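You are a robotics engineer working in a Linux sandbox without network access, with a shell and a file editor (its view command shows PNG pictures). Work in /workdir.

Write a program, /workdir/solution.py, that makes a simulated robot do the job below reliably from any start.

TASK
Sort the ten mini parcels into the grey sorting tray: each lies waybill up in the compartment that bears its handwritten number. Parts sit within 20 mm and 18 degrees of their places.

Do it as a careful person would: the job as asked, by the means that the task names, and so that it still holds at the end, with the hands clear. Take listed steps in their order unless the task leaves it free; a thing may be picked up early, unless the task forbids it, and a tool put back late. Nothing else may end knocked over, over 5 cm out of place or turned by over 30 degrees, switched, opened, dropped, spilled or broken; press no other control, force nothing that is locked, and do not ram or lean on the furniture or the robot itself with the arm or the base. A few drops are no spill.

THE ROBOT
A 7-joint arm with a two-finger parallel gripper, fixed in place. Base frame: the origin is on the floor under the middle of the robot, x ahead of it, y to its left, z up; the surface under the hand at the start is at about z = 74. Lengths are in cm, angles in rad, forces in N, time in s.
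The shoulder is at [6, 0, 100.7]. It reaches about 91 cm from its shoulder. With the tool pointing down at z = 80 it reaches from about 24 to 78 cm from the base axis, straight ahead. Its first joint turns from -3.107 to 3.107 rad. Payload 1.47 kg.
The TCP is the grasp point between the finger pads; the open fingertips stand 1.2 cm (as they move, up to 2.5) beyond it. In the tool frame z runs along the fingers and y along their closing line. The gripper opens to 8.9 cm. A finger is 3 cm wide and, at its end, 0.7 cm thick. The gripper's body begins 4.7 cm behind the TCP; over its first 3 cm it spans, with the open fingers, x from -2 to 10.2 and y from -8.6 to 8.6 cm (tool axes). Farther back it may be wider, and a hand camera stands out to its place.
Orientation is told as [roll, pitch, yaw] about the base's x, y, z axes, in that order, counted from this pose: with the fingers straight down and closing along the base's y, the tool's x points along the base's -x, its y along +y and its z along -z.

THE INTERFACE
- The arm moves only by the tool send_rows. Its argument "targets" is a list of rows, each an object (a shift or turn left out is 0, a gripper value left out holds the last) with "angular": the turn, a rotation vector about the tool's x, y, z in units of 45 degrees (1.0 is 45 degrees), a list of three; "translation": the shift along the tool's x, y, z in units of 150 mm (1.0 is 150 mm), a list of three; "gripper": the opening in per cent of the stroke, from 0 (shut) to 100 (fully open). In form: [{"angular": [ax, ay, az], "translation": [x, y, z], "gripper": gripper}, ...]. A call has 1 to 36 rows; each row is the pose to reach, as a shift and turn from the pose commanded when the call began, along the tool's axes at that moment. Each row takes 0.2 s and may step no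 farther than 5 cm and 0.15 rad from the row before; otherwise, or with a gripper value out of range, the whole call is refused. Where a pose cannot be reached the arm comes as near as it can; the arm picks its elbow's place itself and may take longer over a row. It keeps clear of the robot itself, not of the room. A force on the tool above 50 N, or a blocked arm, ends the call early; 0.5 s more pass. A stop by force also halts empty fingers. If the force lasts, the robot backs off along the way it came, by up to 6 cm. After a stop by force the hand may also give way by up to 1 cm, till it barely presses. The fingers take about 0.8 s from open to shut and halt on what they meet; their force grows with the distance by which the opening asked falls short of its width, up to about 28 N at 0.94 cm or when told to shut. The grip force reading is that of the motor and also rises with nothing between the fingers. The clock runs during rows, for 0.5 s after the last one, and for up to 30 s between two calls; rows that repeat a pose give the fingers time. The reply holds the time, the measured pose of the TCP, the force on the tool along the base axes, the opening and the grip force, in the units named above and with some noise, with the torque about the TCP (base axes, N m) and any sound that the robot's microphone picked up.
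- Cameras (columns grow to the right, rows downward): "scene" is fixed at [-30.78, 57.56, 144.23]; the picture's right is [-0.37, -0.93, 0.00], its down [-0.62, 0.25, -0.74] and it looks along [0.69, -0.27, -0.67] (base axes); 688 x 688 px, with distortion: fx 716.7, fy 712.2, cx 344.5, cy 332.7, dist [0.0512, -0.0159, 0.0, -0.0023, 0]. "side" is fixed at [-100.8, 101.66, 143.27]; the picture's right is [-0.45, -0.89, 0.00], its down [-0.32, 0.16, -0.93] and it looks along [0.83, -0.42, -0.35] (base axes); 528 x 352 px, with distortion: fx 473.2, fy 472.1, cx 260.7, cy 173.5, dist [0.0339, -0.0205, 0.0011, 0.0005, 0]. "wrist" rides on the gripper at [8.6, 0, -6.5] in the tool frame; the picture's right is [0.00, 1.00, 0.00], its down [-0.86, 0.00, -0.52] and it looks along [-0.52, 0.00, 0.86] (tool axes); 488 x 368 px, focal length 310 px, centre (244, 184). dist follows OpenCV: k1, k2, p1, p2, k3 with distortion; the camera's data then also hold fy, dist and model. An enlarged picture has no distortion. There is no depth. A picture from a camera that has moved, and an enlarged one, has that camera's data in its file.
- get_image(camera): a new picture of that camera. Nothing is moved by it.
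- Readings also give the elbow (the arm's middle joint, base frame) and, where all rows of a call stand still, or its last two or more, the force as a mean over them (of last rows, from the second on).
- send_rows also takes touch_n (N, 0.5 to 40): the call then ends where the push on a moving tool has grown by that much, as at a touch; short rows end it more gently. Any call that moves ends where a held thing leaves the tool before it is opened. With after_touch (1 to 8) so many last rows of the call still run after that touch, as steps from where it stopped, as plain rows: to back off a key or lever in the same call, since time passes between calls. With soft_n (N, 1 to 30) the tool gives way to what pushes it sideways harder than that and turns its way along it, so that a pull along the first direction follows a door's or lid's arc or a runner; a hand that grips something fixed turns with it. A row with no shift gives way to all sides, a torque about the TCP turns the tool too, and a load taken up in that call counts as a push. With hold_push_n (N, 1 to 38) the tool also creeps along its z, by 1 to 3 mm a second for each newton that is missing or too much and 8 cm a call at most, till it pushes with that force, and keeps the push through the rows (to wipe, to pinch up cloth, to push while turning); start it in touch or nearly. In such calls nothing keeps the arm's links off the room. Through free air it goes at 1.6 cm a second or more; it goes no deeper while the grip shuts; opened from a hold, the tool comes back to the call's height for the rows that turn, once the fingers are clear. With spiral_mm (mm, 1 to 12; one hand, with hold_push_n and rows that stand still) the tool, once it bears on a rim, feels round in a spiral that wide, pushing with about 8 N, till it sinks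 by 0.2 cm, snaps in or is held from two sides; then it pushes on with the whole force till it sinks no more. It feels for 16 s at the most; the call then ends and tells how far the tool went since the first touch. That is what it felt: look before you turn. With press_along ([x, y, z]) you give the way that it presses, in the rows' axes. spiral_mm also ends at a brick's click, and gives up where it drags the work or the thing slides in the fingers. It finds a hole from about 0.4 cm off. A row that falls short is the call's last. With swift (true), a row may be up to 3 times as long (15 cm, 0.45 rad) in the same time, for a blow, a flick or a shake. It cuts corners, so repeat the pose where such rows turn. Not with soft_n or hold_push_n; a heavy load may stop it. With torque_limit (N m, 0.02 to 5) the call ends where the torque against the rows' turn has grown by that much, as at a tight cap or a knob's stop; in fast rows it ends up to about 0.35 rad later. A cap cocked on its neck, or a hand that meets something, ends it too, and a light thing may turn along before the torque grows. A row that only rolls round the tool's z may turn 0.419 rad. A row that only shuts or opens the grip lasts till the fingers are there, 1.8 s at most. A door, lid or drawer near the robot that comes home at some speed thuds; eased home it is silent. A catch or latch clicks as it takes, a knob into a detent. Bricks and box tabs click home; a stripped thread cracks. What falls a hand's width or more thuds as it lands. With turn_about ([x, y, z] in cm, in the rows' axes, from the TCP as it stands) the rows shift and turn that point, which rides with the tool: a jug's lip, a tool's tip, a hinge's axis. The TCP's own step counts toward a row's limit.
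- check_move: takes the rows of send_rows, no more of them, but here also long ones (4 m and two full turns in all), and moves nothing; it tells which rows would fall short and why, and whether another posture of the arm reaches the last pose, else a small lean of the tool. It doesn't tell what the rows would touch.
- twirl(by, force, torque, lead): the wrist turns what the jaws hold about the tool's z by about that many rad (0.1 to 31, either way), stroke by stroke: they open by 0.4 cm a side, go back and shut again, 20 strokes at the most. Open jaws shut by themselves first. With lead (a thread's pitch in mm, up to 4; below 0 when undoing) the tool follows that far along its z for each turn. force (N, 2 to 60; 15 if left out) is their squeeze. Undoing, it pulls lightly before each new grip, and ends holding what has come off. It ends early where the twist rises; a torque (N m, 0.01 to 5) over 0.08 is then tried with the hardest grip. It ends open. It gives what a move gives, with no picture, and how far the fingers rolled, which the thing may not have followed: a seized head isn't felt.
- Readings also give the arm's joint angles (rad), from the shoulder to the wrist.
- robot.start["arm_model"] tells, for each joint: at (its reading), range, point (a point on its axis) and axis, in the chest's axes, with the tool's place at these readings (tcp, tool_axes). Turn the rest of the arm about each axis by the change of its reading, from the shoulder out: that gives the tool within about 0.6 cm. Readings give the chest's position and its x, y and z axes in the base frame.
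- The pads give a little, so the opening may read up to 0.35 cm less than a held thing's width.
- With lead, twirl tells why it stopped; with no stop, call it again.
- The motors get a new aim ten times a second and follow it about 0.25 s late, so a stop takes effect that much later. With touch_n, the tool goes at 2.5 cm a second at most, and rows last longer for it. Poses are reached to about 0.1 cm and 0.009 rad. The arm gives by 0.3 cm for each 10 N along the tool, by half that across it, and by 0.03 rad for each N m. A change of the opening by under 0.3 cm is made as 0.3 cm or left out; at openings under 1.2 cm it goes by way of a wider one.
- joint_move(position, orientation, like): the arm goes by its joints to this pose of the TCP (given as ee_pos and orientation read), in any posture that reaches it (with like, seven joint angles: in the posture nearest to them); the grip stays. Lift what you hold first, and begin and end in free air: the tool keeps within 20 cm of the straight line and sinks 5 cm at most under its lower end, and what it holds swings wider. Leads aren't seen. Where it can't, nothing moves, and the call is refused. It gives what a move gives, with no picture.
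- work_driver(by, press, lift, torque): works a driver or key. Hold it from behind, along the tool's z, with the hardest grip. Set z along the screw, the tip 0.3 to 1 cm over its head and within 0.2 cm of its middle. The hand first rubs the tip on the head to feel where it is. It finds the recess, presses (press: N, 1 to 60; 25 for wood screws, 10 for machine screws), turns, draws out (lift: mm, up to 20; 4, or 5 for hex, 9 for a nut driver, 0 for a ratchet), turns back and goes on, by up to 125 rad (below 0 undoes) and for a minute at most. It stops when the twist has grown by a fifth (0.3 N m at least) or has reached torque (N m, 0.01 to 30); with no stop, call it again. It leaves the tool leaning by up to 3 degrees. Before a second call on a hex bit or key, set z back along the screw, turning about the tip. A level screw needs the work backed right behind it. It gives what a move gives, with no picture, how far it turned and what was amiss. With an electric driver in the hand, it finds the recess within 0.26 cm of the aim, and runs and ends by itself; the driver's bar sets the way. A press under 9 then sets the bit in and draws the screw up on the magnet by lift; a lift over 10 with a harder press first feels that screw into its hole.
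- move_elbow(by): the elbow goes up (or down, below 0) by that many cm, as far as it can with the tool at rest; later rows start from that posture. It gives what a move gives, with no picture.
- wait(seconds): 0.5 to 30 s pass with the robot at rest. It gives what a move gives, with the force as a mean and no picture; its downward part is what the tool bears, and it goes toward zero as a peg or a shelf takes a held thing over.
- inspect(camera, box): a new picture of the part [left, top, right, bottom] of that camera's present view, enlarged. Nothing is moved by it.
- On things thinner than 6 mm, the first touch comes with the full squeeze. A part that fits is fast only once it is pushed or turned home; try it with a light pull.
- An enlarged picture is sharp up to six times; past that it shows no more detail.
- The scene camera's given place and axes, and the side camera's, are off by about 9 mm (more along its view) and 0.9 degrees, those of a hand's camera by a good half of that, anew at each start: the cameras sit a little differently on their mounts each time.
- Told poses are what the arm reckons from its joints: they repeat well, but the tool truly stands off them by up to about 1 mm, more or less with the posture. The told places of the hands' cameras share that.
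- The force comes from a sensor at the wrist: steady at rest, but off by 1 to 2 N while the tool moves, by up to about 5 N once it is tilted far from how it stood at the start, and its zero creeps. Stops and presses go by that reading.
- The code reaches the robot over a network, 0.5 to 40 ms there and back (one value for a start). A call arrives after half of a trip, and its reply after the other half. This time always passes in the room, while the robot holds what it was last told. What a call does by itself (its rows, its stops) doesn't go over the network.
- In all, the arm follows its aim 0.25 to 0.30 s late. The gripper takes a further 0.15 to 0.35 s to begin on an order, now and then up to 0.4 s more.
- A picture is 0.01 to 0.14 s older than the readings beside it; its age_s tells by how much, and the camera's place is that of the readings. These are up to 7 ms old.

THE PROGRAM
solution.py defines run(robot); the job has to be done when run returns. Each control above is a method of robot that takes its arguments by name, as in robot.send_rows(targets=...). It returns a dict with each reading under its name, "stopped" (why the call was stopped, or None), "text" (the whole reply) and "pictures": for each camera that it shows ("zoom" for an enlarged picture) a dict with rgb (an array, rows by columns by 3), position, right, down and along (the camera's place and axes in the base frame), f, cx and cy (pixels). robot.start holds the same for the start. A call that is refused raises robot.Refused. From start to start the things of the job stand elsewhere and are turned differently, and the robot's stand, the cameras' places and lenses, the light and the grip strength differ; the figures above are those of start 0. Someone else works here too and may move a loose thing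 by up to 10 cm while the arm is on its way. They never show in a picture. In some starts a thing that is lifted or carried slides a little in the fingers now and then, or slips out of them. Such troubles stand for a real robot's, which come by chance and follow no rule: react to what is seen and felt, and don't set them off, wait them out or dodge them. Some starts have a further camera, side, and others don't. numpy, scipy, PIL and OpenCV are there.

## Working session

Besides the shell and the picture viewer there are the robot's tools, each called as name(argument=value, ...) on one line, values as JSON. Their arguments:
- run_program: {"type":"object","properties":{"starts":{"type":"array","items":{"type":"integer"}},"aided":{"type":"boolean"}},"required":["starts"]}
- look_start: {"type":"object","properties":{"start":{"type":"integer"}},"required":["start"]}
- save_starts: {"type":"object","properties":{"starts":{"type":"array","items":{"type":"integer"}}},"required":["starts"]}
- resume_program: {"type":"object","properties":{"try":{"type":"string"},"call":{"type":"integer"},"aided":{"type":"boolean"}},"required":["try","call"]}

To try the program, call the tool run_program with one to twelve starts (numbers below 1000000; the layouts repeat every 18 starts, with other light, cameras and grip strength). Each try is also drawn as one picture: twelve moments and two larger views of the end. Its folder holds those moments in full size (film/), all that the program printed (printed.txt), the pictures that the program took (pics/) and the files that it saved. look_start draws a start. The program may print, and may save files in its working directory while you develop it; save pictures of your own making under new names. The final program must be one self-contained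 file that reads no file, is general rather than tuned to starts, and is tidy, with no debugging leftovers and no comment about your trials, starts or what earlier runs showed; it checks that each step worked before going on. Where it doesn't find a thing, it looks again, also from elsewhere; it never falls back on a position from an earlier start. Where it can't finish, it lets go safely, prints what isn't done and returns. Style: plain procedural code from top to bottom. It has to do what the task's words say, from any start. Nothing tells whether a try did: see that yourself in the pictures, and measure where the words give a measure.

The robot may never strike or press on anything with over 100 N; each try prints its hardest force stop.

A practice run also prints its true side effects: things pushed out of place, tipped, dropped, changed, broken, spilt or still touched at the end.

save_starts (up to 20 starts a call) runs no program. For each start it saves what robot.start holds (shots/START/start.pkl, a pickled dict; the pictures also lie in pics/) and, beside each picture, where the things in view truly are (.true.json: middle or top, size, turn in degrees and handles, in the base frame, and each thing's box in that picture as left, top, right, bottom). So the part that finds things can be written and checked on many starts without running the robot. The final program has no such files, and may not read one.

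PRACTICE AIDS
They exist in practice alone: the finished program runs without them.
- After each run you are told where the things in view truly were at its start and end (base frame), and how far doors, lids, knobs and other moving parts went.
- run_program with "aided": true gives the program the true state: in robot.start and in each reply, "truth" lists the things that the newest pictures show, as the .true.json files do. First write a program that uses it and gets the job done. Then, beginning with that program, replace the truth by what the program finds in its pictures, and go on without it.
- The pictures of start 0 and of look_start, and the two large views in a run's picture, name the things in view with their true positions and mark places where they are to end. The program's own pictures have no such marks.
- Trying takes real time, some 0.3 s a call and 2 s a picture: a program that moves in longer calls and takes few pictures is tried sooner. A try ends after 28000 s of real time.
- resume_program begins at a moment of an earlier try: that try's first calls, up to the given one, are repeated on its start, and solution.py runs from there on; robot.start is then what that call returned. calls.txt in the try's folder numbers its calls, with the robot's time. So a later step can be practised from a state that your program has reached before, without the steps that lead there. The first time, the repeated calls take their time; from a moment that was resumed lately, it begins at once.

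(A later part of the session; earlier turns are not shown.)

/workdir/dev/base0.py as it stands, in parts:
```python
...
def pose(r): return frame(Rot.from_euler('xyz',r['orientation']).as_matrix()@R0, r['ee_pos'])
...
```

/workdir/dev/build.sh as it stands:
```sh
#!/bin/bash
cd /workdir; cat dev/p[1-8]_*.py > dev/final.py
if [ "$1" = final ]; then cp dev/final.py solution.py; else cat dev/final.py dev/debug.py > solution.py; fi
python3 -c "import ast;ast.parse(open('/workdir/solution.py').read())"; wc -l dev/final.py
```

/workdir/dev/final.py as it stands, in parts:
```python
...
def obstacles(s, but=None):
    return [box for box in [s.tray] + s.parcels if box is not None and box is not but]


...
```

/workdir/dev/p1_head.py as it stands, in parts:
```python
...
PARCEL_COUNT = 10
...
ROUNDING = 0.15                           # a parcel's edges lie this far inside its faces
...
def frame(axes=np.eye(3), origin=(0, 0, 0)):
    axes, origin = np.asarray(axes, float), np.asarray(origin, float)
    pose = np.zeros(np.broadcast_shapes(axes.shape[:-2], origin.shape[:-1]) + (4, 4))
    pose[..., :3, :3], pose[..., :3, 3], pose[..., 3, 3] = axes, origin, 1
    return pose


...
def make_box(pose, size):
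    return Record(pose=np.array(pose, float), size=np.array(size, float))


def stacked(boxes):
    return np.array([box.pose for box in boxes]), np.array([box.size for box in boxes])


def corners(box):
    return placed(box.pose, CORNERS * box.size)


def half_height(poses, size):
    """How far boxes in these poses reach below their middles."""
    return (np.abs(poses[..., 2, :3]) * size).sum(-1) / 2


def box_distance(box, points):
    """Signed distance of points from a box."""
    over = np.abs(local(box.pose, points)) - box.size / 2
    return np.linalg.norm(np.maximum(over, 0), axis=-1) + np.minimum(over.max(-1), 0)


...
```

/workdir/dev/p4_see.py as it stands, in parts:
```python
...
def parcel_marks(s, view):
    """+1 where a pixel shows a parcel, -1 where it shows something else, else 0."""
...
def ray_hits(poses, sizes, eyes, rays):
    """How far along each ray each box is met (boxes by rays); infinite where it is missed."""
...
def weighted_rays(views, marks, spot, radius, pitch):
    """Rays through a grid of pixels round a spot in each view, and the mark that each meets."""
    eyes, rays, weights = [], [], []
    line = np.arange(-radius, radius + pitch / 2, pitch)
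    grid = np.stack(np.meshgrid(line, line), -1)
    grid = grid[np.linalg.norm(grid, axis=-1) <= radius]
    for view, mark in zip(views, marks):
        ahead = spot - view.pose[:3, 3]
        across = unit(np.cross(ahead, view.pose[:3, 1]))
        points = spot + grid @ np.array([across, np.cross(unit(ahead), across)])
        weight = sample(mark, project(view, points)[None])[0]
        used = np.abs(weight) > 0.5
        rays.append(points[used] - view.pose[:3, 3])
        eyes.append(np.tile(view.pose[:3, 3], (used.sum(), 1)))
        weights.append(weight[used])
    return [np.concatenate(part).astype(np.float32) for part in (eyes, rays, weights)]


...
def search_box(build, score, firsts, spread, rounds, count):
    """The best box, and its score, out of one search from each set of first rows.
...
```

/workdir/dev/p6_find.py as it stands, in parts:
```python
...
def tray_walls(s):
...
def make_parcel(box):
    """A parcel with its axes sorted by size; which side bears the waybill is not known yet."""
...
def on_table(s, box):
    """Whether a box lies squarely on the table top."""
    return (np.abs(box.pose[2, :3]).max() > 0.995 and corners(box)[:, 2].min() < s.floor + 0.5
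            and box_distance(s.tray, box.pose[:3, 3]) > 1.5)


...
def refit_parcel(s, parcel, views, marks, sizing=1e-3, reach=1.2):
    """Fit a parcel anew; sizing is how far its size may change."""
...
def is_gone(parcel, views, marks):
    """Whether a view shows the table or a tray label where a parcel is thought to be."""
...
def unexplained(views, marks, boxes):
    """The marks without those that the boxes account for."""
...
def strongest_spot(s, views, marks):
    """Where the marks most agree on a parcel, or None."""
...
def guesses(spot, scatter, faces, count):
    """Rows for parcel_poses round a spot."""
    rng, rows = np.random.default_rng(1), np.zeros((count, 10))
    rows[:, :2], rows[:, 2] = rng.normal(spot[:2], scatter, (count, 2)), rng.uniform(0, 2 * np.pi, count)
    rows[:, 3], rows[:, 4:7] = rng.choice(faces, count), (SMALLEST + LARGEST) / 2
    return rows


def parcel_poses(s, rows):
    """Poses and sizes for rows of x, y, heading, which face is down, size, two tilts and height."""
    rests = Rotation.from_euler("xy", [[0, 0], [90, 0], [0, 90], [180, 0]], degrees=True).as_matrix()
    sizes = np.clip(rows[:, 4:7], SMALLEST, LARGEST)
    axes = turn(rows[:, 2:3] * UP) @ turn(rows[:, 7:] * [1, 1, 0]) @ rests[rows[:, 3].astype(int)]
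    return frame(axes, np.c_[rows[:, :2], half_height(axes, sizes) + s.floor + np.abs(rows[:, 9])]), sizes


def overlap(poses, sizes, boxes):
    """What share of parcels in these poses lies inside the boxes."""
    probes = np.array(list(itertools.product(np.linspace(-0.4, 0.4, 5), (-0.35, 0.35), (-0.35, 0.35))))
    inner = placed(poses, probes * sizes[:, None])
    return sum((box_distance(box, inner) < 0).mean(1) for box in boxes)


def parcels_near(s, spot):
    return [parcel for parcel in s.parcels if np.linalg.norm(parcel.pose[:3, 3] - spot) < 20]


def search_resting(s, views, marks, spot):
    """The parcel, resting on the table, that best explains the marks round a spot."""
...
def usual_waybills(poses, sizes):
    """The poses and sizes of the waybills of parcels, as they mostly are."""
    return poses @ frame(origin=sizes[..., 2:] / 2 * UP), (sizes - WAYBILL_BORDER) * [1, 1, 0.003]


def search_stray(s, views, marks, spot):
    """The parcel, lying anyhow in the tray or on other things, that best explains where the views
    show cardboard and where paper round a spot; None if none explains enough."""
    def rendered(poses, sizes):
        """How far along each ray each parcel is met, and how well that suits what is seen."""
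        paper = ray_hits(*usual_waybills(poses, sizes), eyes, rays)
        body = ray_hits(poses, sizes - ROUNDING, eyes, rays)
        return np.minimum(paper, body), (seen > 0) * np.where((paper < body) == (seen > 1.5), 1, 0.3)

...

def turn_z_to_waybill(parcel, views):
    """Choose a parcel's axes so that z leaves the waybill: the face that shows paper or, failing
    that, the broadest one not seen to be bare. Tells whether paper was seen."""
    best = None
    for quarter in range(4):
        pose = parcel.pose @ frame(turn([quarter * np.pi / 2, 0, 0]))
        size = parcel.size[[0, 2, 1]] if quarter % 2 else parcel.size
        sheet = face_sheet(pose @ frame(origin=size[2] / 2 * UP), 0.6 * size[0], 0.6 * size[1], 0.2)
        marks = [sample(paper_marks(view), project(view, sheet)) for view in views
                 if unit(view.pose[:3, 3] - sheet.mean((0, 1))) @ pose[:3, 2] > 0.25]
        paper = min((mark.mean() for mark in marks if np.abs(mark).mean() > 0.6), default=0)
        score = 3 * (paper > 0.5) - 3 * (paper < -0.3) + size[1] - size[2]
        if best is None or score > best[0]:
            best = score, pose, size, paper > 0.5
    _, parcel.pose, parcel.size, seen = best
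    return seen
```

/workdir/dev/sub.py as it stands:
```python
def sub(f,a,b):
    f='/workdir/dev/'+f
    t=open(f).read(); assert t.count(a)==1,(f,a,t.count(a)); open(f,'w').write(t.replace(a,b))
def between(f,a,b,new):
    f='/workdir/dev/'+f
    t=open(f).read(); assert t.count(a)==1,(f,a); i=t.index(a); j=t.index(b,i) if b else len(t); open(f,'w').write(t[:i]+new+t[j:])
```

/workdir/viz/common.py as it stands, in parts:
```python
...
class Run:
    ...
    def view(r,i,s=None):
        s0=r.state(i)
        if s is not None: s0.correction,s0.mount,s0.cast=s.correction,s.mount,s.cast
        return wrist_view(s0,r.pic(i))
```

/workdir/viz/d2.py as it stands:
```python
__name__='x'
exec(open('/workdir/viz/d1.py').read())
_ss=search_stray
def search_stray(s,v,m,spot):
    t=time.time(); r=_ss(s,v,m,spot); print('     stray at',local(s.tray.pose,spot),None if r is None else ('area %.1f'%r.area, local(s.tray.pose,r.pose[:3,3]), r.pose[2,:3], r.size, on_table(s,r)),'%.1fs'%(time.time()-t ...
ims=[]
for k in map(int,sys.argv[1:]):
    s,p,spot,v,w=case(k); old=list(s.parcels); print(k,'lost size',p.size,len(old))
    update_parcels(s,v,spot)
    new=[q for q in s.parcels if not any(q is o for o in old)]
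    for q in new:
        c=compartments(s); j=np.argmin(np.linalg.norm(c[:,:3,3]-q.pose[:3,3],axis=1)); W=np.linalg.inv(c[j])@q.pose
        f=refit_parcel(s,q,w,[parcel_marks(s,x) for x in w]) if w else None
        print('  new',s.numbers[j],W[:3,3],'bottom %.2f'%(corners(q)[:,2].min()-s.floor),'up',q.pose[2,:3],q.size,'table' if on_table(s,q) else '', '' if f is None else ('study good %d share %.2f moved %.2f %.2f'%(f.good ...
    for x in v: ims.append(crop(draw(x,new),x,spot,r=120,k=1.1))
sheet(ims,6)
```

View /workdir/viz/a.png

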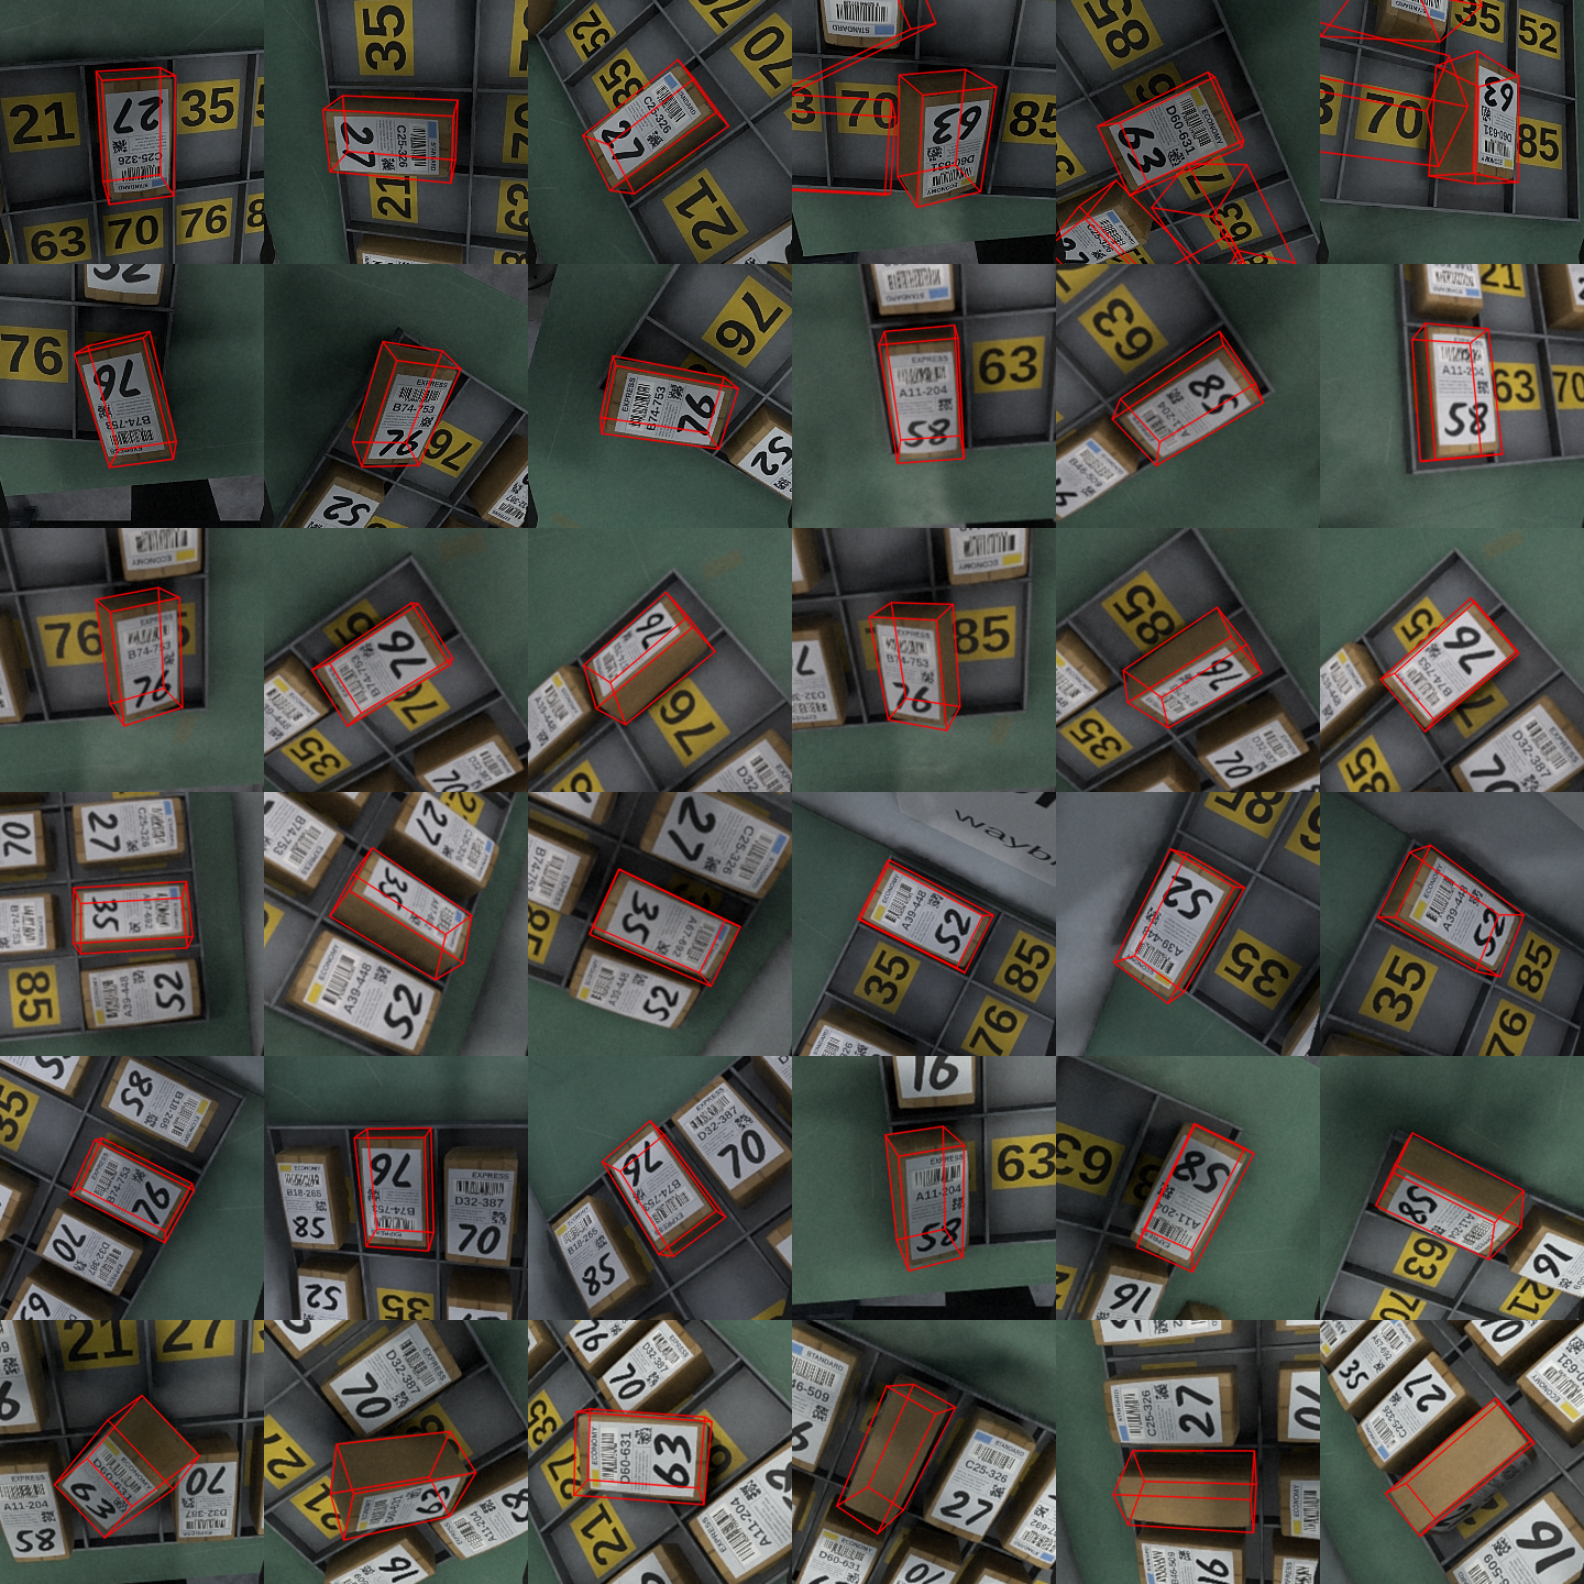

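```bash
cd /workdir; cat > /tmp/e.py <<'EOF'
exec(open('/workdir/dev/sub.py').read())
sub('p4_see.py','''        used = np.abs(weight) > 0.5
''','''        used = np.abs(weight).reshape(len(points), -1).max(1) > 0.5
''')
between('p6_find.py','def search_stray','def turn_z_to_waybill','''def likeness(view, marks):
    """How well each pixel suits cardboard, a waybill and anything else, as three layers."""
    card, paper, other = (marks > 0) & view.warm, (marks > 0) & ~view.warm, marks < 0
    return np.dstack([card + 0.3 * paper, paper + 0.3 * card + 0.7 * (other & view.grey), other])


def search_stray(s, views, marks, spot, size=None):
    """The parcel, lying anyhow in the tray or on other things, that best explains where the views
    show cardboard and where paper round a spot; None if none explains enough."""
    def rendered(poses, sizes):
        """How far along each ray each parcel is met, and how well that suits what is seen."""
        waybill = ray_hits(*usual_waybills(poses, sizes), eyes, rays)
        body = ray_hits(poses, sizes - ROUNDING, eyes, rays)
        return np.minimum(waybill, body), np.where(waybill < body, paper, card)

    def score(poses, sizes):
        depths, suits = rendered(poses, sizes)
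        area = ((depths < known_depth) * (suits - known_suit)).sum(1) * pitch ** 2 / len(views)
        hovering = poses[:, 2, 3] - half_height(poses, sizes) - s.floor
        return area - 60 * overlap(poses, sizes, others) - 0.3 * hovering

    pitch, others = 0.6, parcels_near(s, spot)
    eyes, rays, seen = weighted_rays(views, list(map(likeness, views, marks)), spot, 12, pitch)
    card, paper, known_suit = seen.T
    known_depth = ray_hits(*stacked(tray_walls(s)), eyes, rays).min(0)
    for other in others:
        (depth,), (suit,) = rendered(*stacked([other]))
        suit = np.maximum(card, paper) if other.paper is None else suit
        known_suit, known_depth = np.where(depth < known_depth, suit, known_suit), np.minimum(depth, known_depth)
    firsts = [guesses(spot, 2.2, faces, 1500) for faces in ([0], [1], [2, 3])]
    for first in firsts:
        first[:, 4:7] = first[:, 4:7] if size is None else size
        first[:, 7:] = np.random.default_rng(2).normal(0, [0.3, 0.2, 2.5], (1500, 3))
    spread = [0.8, 0.8, 0.15, 0] + [0.4 * (size is None)] * 3 + [0.15, 0.12, 0.6]
    box, area = search_box(lambda rows: parcel_poses(s, rows), score, firsts, spread, 26, 200)
    box.area = area
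    box.paper, box.misfit, box.place = make_box(*usual_waybills(np.eye(4), box.size)), None, None
    return box if area > 0 else None


def update_parcels(s, views, lost=None):
    """Forget the parcels that the views show to be gone, and add those that they newly show.

    A lost parcel is searched for round its last place even if nothing stands out there."""
    marks = [parcel_marks(s, view) for view in views]
    s.parcels = [parcel for parcel in s.parcels if not is_gone(parcel, views, marks)]
    hints = [] if lost is None else [np.r_[lost.pose[:2, 3], s.floor + 4]]
    size = None if lost is None or lost.paper is None else lost.size
    blanks = []
    while len(s.parcels) < PARCEL_COUNT and len(blanks) < 3:
        left = unexplained(views, marks, s.parcels + blanks)
        spot = strongest_spot(s, views, left)
        if spot is None and not hints:
            break
        spot = hints.pop() if spot is None else spot
        fit = refit_parcel(s, search_resting(s, views, left, spot), views, marks, 0.4, 0.8)
        crowded = any(box_distance(box, corners(fit.box)).min() < 0.7 for box in obstacles(s))
        stray = search_stray(s, views, marks, spot, size) if crowded else None
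        if stray is not None and not on_table(s, stray):
            stray.pose, size = refit_parcel(s, stray, views, marks, reach=0.6).box.pose, None
            s.parcels.append(stray)
        elif fit.good > 20 and fit.share > 0.25 and on_table(s, fit.box):
            s.parcels.append(make_parcel(fit.box))
        else:
            blanks.append(make_box(frame(origin=spot), [5, 5, 4]))
    return marks


''')
EOF
python3 /tmp/e.py; dev/build.sh final
sed -i 's/def search_stray(s,v,m,spot):/def search_stray(s,v,m,spot,size=None):/; s/r=_ss(s,v,m,spot);/r=_ss(s,v,m,spot,size);/; s/    update_parcels(s,v,spot)/    if any(tray_has_moved(s,x) for x in v): print("tray moved"); continue\n    p.pose[:3,3]=spot; update_parcels(s,v,p)\n    if len(s.parcels)==10: print("   again:",end=""); search_stray(s,v,[parcel_marks(s,x) for x in v],spot)/' viz/d2.py
python3 viz/d2.py 2 7 8 10 12 13 14 15 16 17 18 19 22 23 24
```

```text
1839 dev/final.py
2 lost size [8.95 5.52 4.73] 9
tray moved
7 lost size [10.03  5.08  3.81] 9
     stray at [-7.57 -6.15  1.05] ('area 59.2', array([-7.6 , -5.73,  2.07]), array([0.03, 0.28, 0.96]), array([10.03,  5.08,  3.81]), np.False_) 2.2s
   again:     stray at [-8.25 -5.66  1.09] None 2.1s
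  new 35 [0.3  0.5  2.78] bottom 0.43 up [0.01 0.31 0.95] [10.03  5.08  3.81]  ('study good 329 share 0.70 moved 0.11 0.01', array([0.01, 0.32, 0.95]))
8 lost size [10.81  5.79  3.03] 9
     stray at [14.5   7.15  1.05] ('area 60.7', array([14.33,  6.32,  1.53]), array([0.16, 0.05, 0.99]), array([10.81,  5.79,  3.03]), np.False_) 2.0s
   again:     stray at [13.68  6.03  1.19] None 2.0s
  new 52 [0.41 0.09 2.38] bottom 0.19 up [0.16 0.05 0.99] [10.81  5.79  3.03]  ('study good 447 share 0.90 moved 0.09 0.01', array([0.15, 0.04, 0.99]))
10 lost size [10.18  5.45  3.96] 9
     stray at [16.34  1.98  1.05] ('area 33.8', array([15.4 ,  5.73,  2.11]), array([0.  , 0.34, 0.94]), array([10.18,  5.45,  3.96]), np.False_) 1.9s
   again:     stray at [15.92  5.74  0.99] None 2.0s
  new 58 [-0.18 -1.08  2.93] bottom 0.45 up [-0.    0.33  0.94] [10.18  5.45  3.96]  ('study good 384 share 0.79 moved 0.06 0.01', array([0.01, 0.34, 0.94]))
12 lost size [10.34  5.11  4.43] 9
     stray at [ 6.45 -5.67  3.55] ('area 41.4', array([ 6.26, -5.7 ,  2.04]), array([ 0.01,  0.98, -0.18]), array([10.34,  5.11,  4.43]), np.False_) 1.9s
   again:     stray at [ 4.28 -5.83  0.95] None 2.0s
  new 21 [0.34 0.85 2.92] bottom 0.13 up [-0.03  0.98 -0.21] [10.34  5.11  4.43]  ('study good 172 share 0.63 moved 0.31 0.12', array([ 0.03,  0.99, -0.1 ]))
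13 lost size [10.54  5.26  2.83] 9
     stray at [14.67 -5.39  3.05] ('area 43.3', array([13.89, -5.06,  5.74]), array([-0.02,  1.  ,  0.03]), array([10.27,  5.1 ,  4.21]), np.False_) 1.9s
   again:     stray at [14.67 -5.39  0.92] None 1.9s
  new 16 [0.91 0.73 6.8 ] bottom 4.29 up [ 0.    0.99 -0.13] [10.27  5.1   4.21]  
14 lost size [8.99 4.96 3.58] 8
     stray at [ 6.92 -3.66  1.05] ('area 51.7', array([ 6.52, -4.37,  3.54]), array([-0.07,  0.01,  1.  ]), array([8.99, 4.96, 3.58]), np.False_) 1.7s
     stray at [-1.27  1.48  3.05] ('area 24.2', array([-1.35,  1.63,  5.75]), array([-0.1 , -0.06,  0.99]), array([8.8 , 4.92, 3.6 ]), np.False_) 2.0s
   again:     stray at [-1.27  1.48  0.94] ('area 6.5', array([7.7 , 1.08, 8.4 ]), array([-0.44, -0.21,  0.87]), array([9.64, 4.5 , 4.2 ]), np.False_) 2.0s
  new 21 [1.27 0.58 4.23] bottom 2.49 up [-0.01 -0.09  1.  ] [8.99 4.96 3.58]  ('study good 214 share 0.50 moved 0.10 0.05', array([ 0.02, -0.05,  1.  ]))
  new 70 [-4.22  1.36  6.4 ] bottom 4.78 up [-0.02 -0.    1.  ] [8.8  4.92 3.6 ]  ('study good 158 share 0.49 moved 0.18 0.01', array([-0.02, -0.01,  1.  ]))
15 lost size [10.17  5.45  3.78] 9
     stray at [14.4   7.86  3.55] ('area 35.8', array([14.32,  4.9 ,  3.45]), array([-0.2 ,  0.89,  0.42]), array([10.17,  5.45,  3.78]), np.False_) 1.9s
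   again:     stray at [12.9   7.74  1.13] None 1.9s
  new 58 [-1.1   0.09  4.09] bottom 0.37 up [-0.15  0.87  0.46] [10.17  5.45  3.78]  ('study good 224 share 0.68 moved 0.19 0.02', array([-0.17,  0.87,  0.46]))
16 lost size [10.18  5.12  3.81] 9
tray moved
17 lost size [10.7   5.67  3.2 ] 9
     stray at [-9.98  1.3   1.05] ('area 58.2', array([-9.82,  1.31,  2.58]), array([-0.04, -0.02,  1.  ]), array([10.7 ,  5.67,  3.2 ]), np.False_) 1.9s
   again:     stray at [-9.69  1.26  1.09] None 2.2s
  new 76 [-4.65  2.61  3.18] bottom 1.82 up [-0.01 -0.    1.  ] [10.7   5.67  3.2 ]  ('study good 386 share 0.78 moved 0.02 0.02', array([-0.02,  0.01,  1.  ]))
18 lost size [10.18  5.46  3.9 ] 9
     stray at [14.94  5.34  1.05] ('area 56.9', array([14.66,  5.9 ,  1.16]), array([-0.  ,  0.04,  1.  ]), array([10.18,  5.46,  3.9 ]), np.False_) 2.2s
   again:     stray at [14.54  6.15  1.1 ] None 2.0s
  new 58 [-0.02 -0.15  1.93] bottom 0.21 up [-0.01  0.    1.  ] [10.18  5.46  3.9 ]  ('study good 385 share 0.84 moved 0.07 0.02', array([-0.02, -0.02,  1.  ]))
19 lost size [9.97 4.93 3.93] 9
     stray at [-6.29 -7.62  3.55] ('area 35.1', array([-7.38, -6.19,  2.51]), array([-0.07,  0.94,  0.32]), array([9.97, 4.93, 3.93]), np.False_) 2.0s
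   again:     stray at [-5.24 -5.49  1.  ] None 2.1s
  new 35 [-0.27  0.09  3.43] bottom 0.53 up [-0.05  0.95  0.32] [9.97 4.93 3.93]  ('study good 198 share 0.60 moved 0.15 0.08', array([-0.03,  0.92,  0.39]))
22 lost size [9.37 5.48 3.39] 9
     stray at [-6.9   5.35  1.05] ('area 50.0', array([-6.93,  6.05,  1.09]), array([-0.01,  0.09,  1.  ]), array([9.37, 5.48, 3.39]), np.False_) 2.0s
   again:     stray at [-7.16  6.1   1.02] None 1.9s
  new 76 [ 0.1  -0.13  1.82] bottom 0.28 up [-0.02  0.02  1.  ] [9.37 5.48 3.39]  ('study good 396 share 0.87 moved 0.03 0.01', array([-0.01,  0.02,  1.  ]))
23 lost size [9.68 5.3  4.5 ] 9
   again:     stray at [18.88 -4.39  0.94] None 1.9s
  new 16 [ 2.94 -8.88  2.4 ] bottom 0.00 up [-0.  1. -0.] [9.63 5.41 4.41] table ('study good 237 share 0.82 moved 0.03 0.00', array([0., 1., 0.]))
24 lost size [9.71 5.28 4.52] 9
     stray at [-0.13 -6.29  1.05] ('area 56.3', array([-0.25, -5.9 ,  1.76]), array([-0.01,  0.07,  1.  ]), array([9.71, 5.28, 4.52]), np.False_) 2.0s
   again:     stray at [ 0.12 -5.68  1.11] None 2.0s
  new 27 [0.09 0.15 2.4 ] bottom 0.26 up [-0.01  0.05  1.  ] [9.71 5.28 4.52]  ('study good 358 share 0.75 moved 0.19 0.06', array([-0.01, -0.01,  1.  ]))
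```

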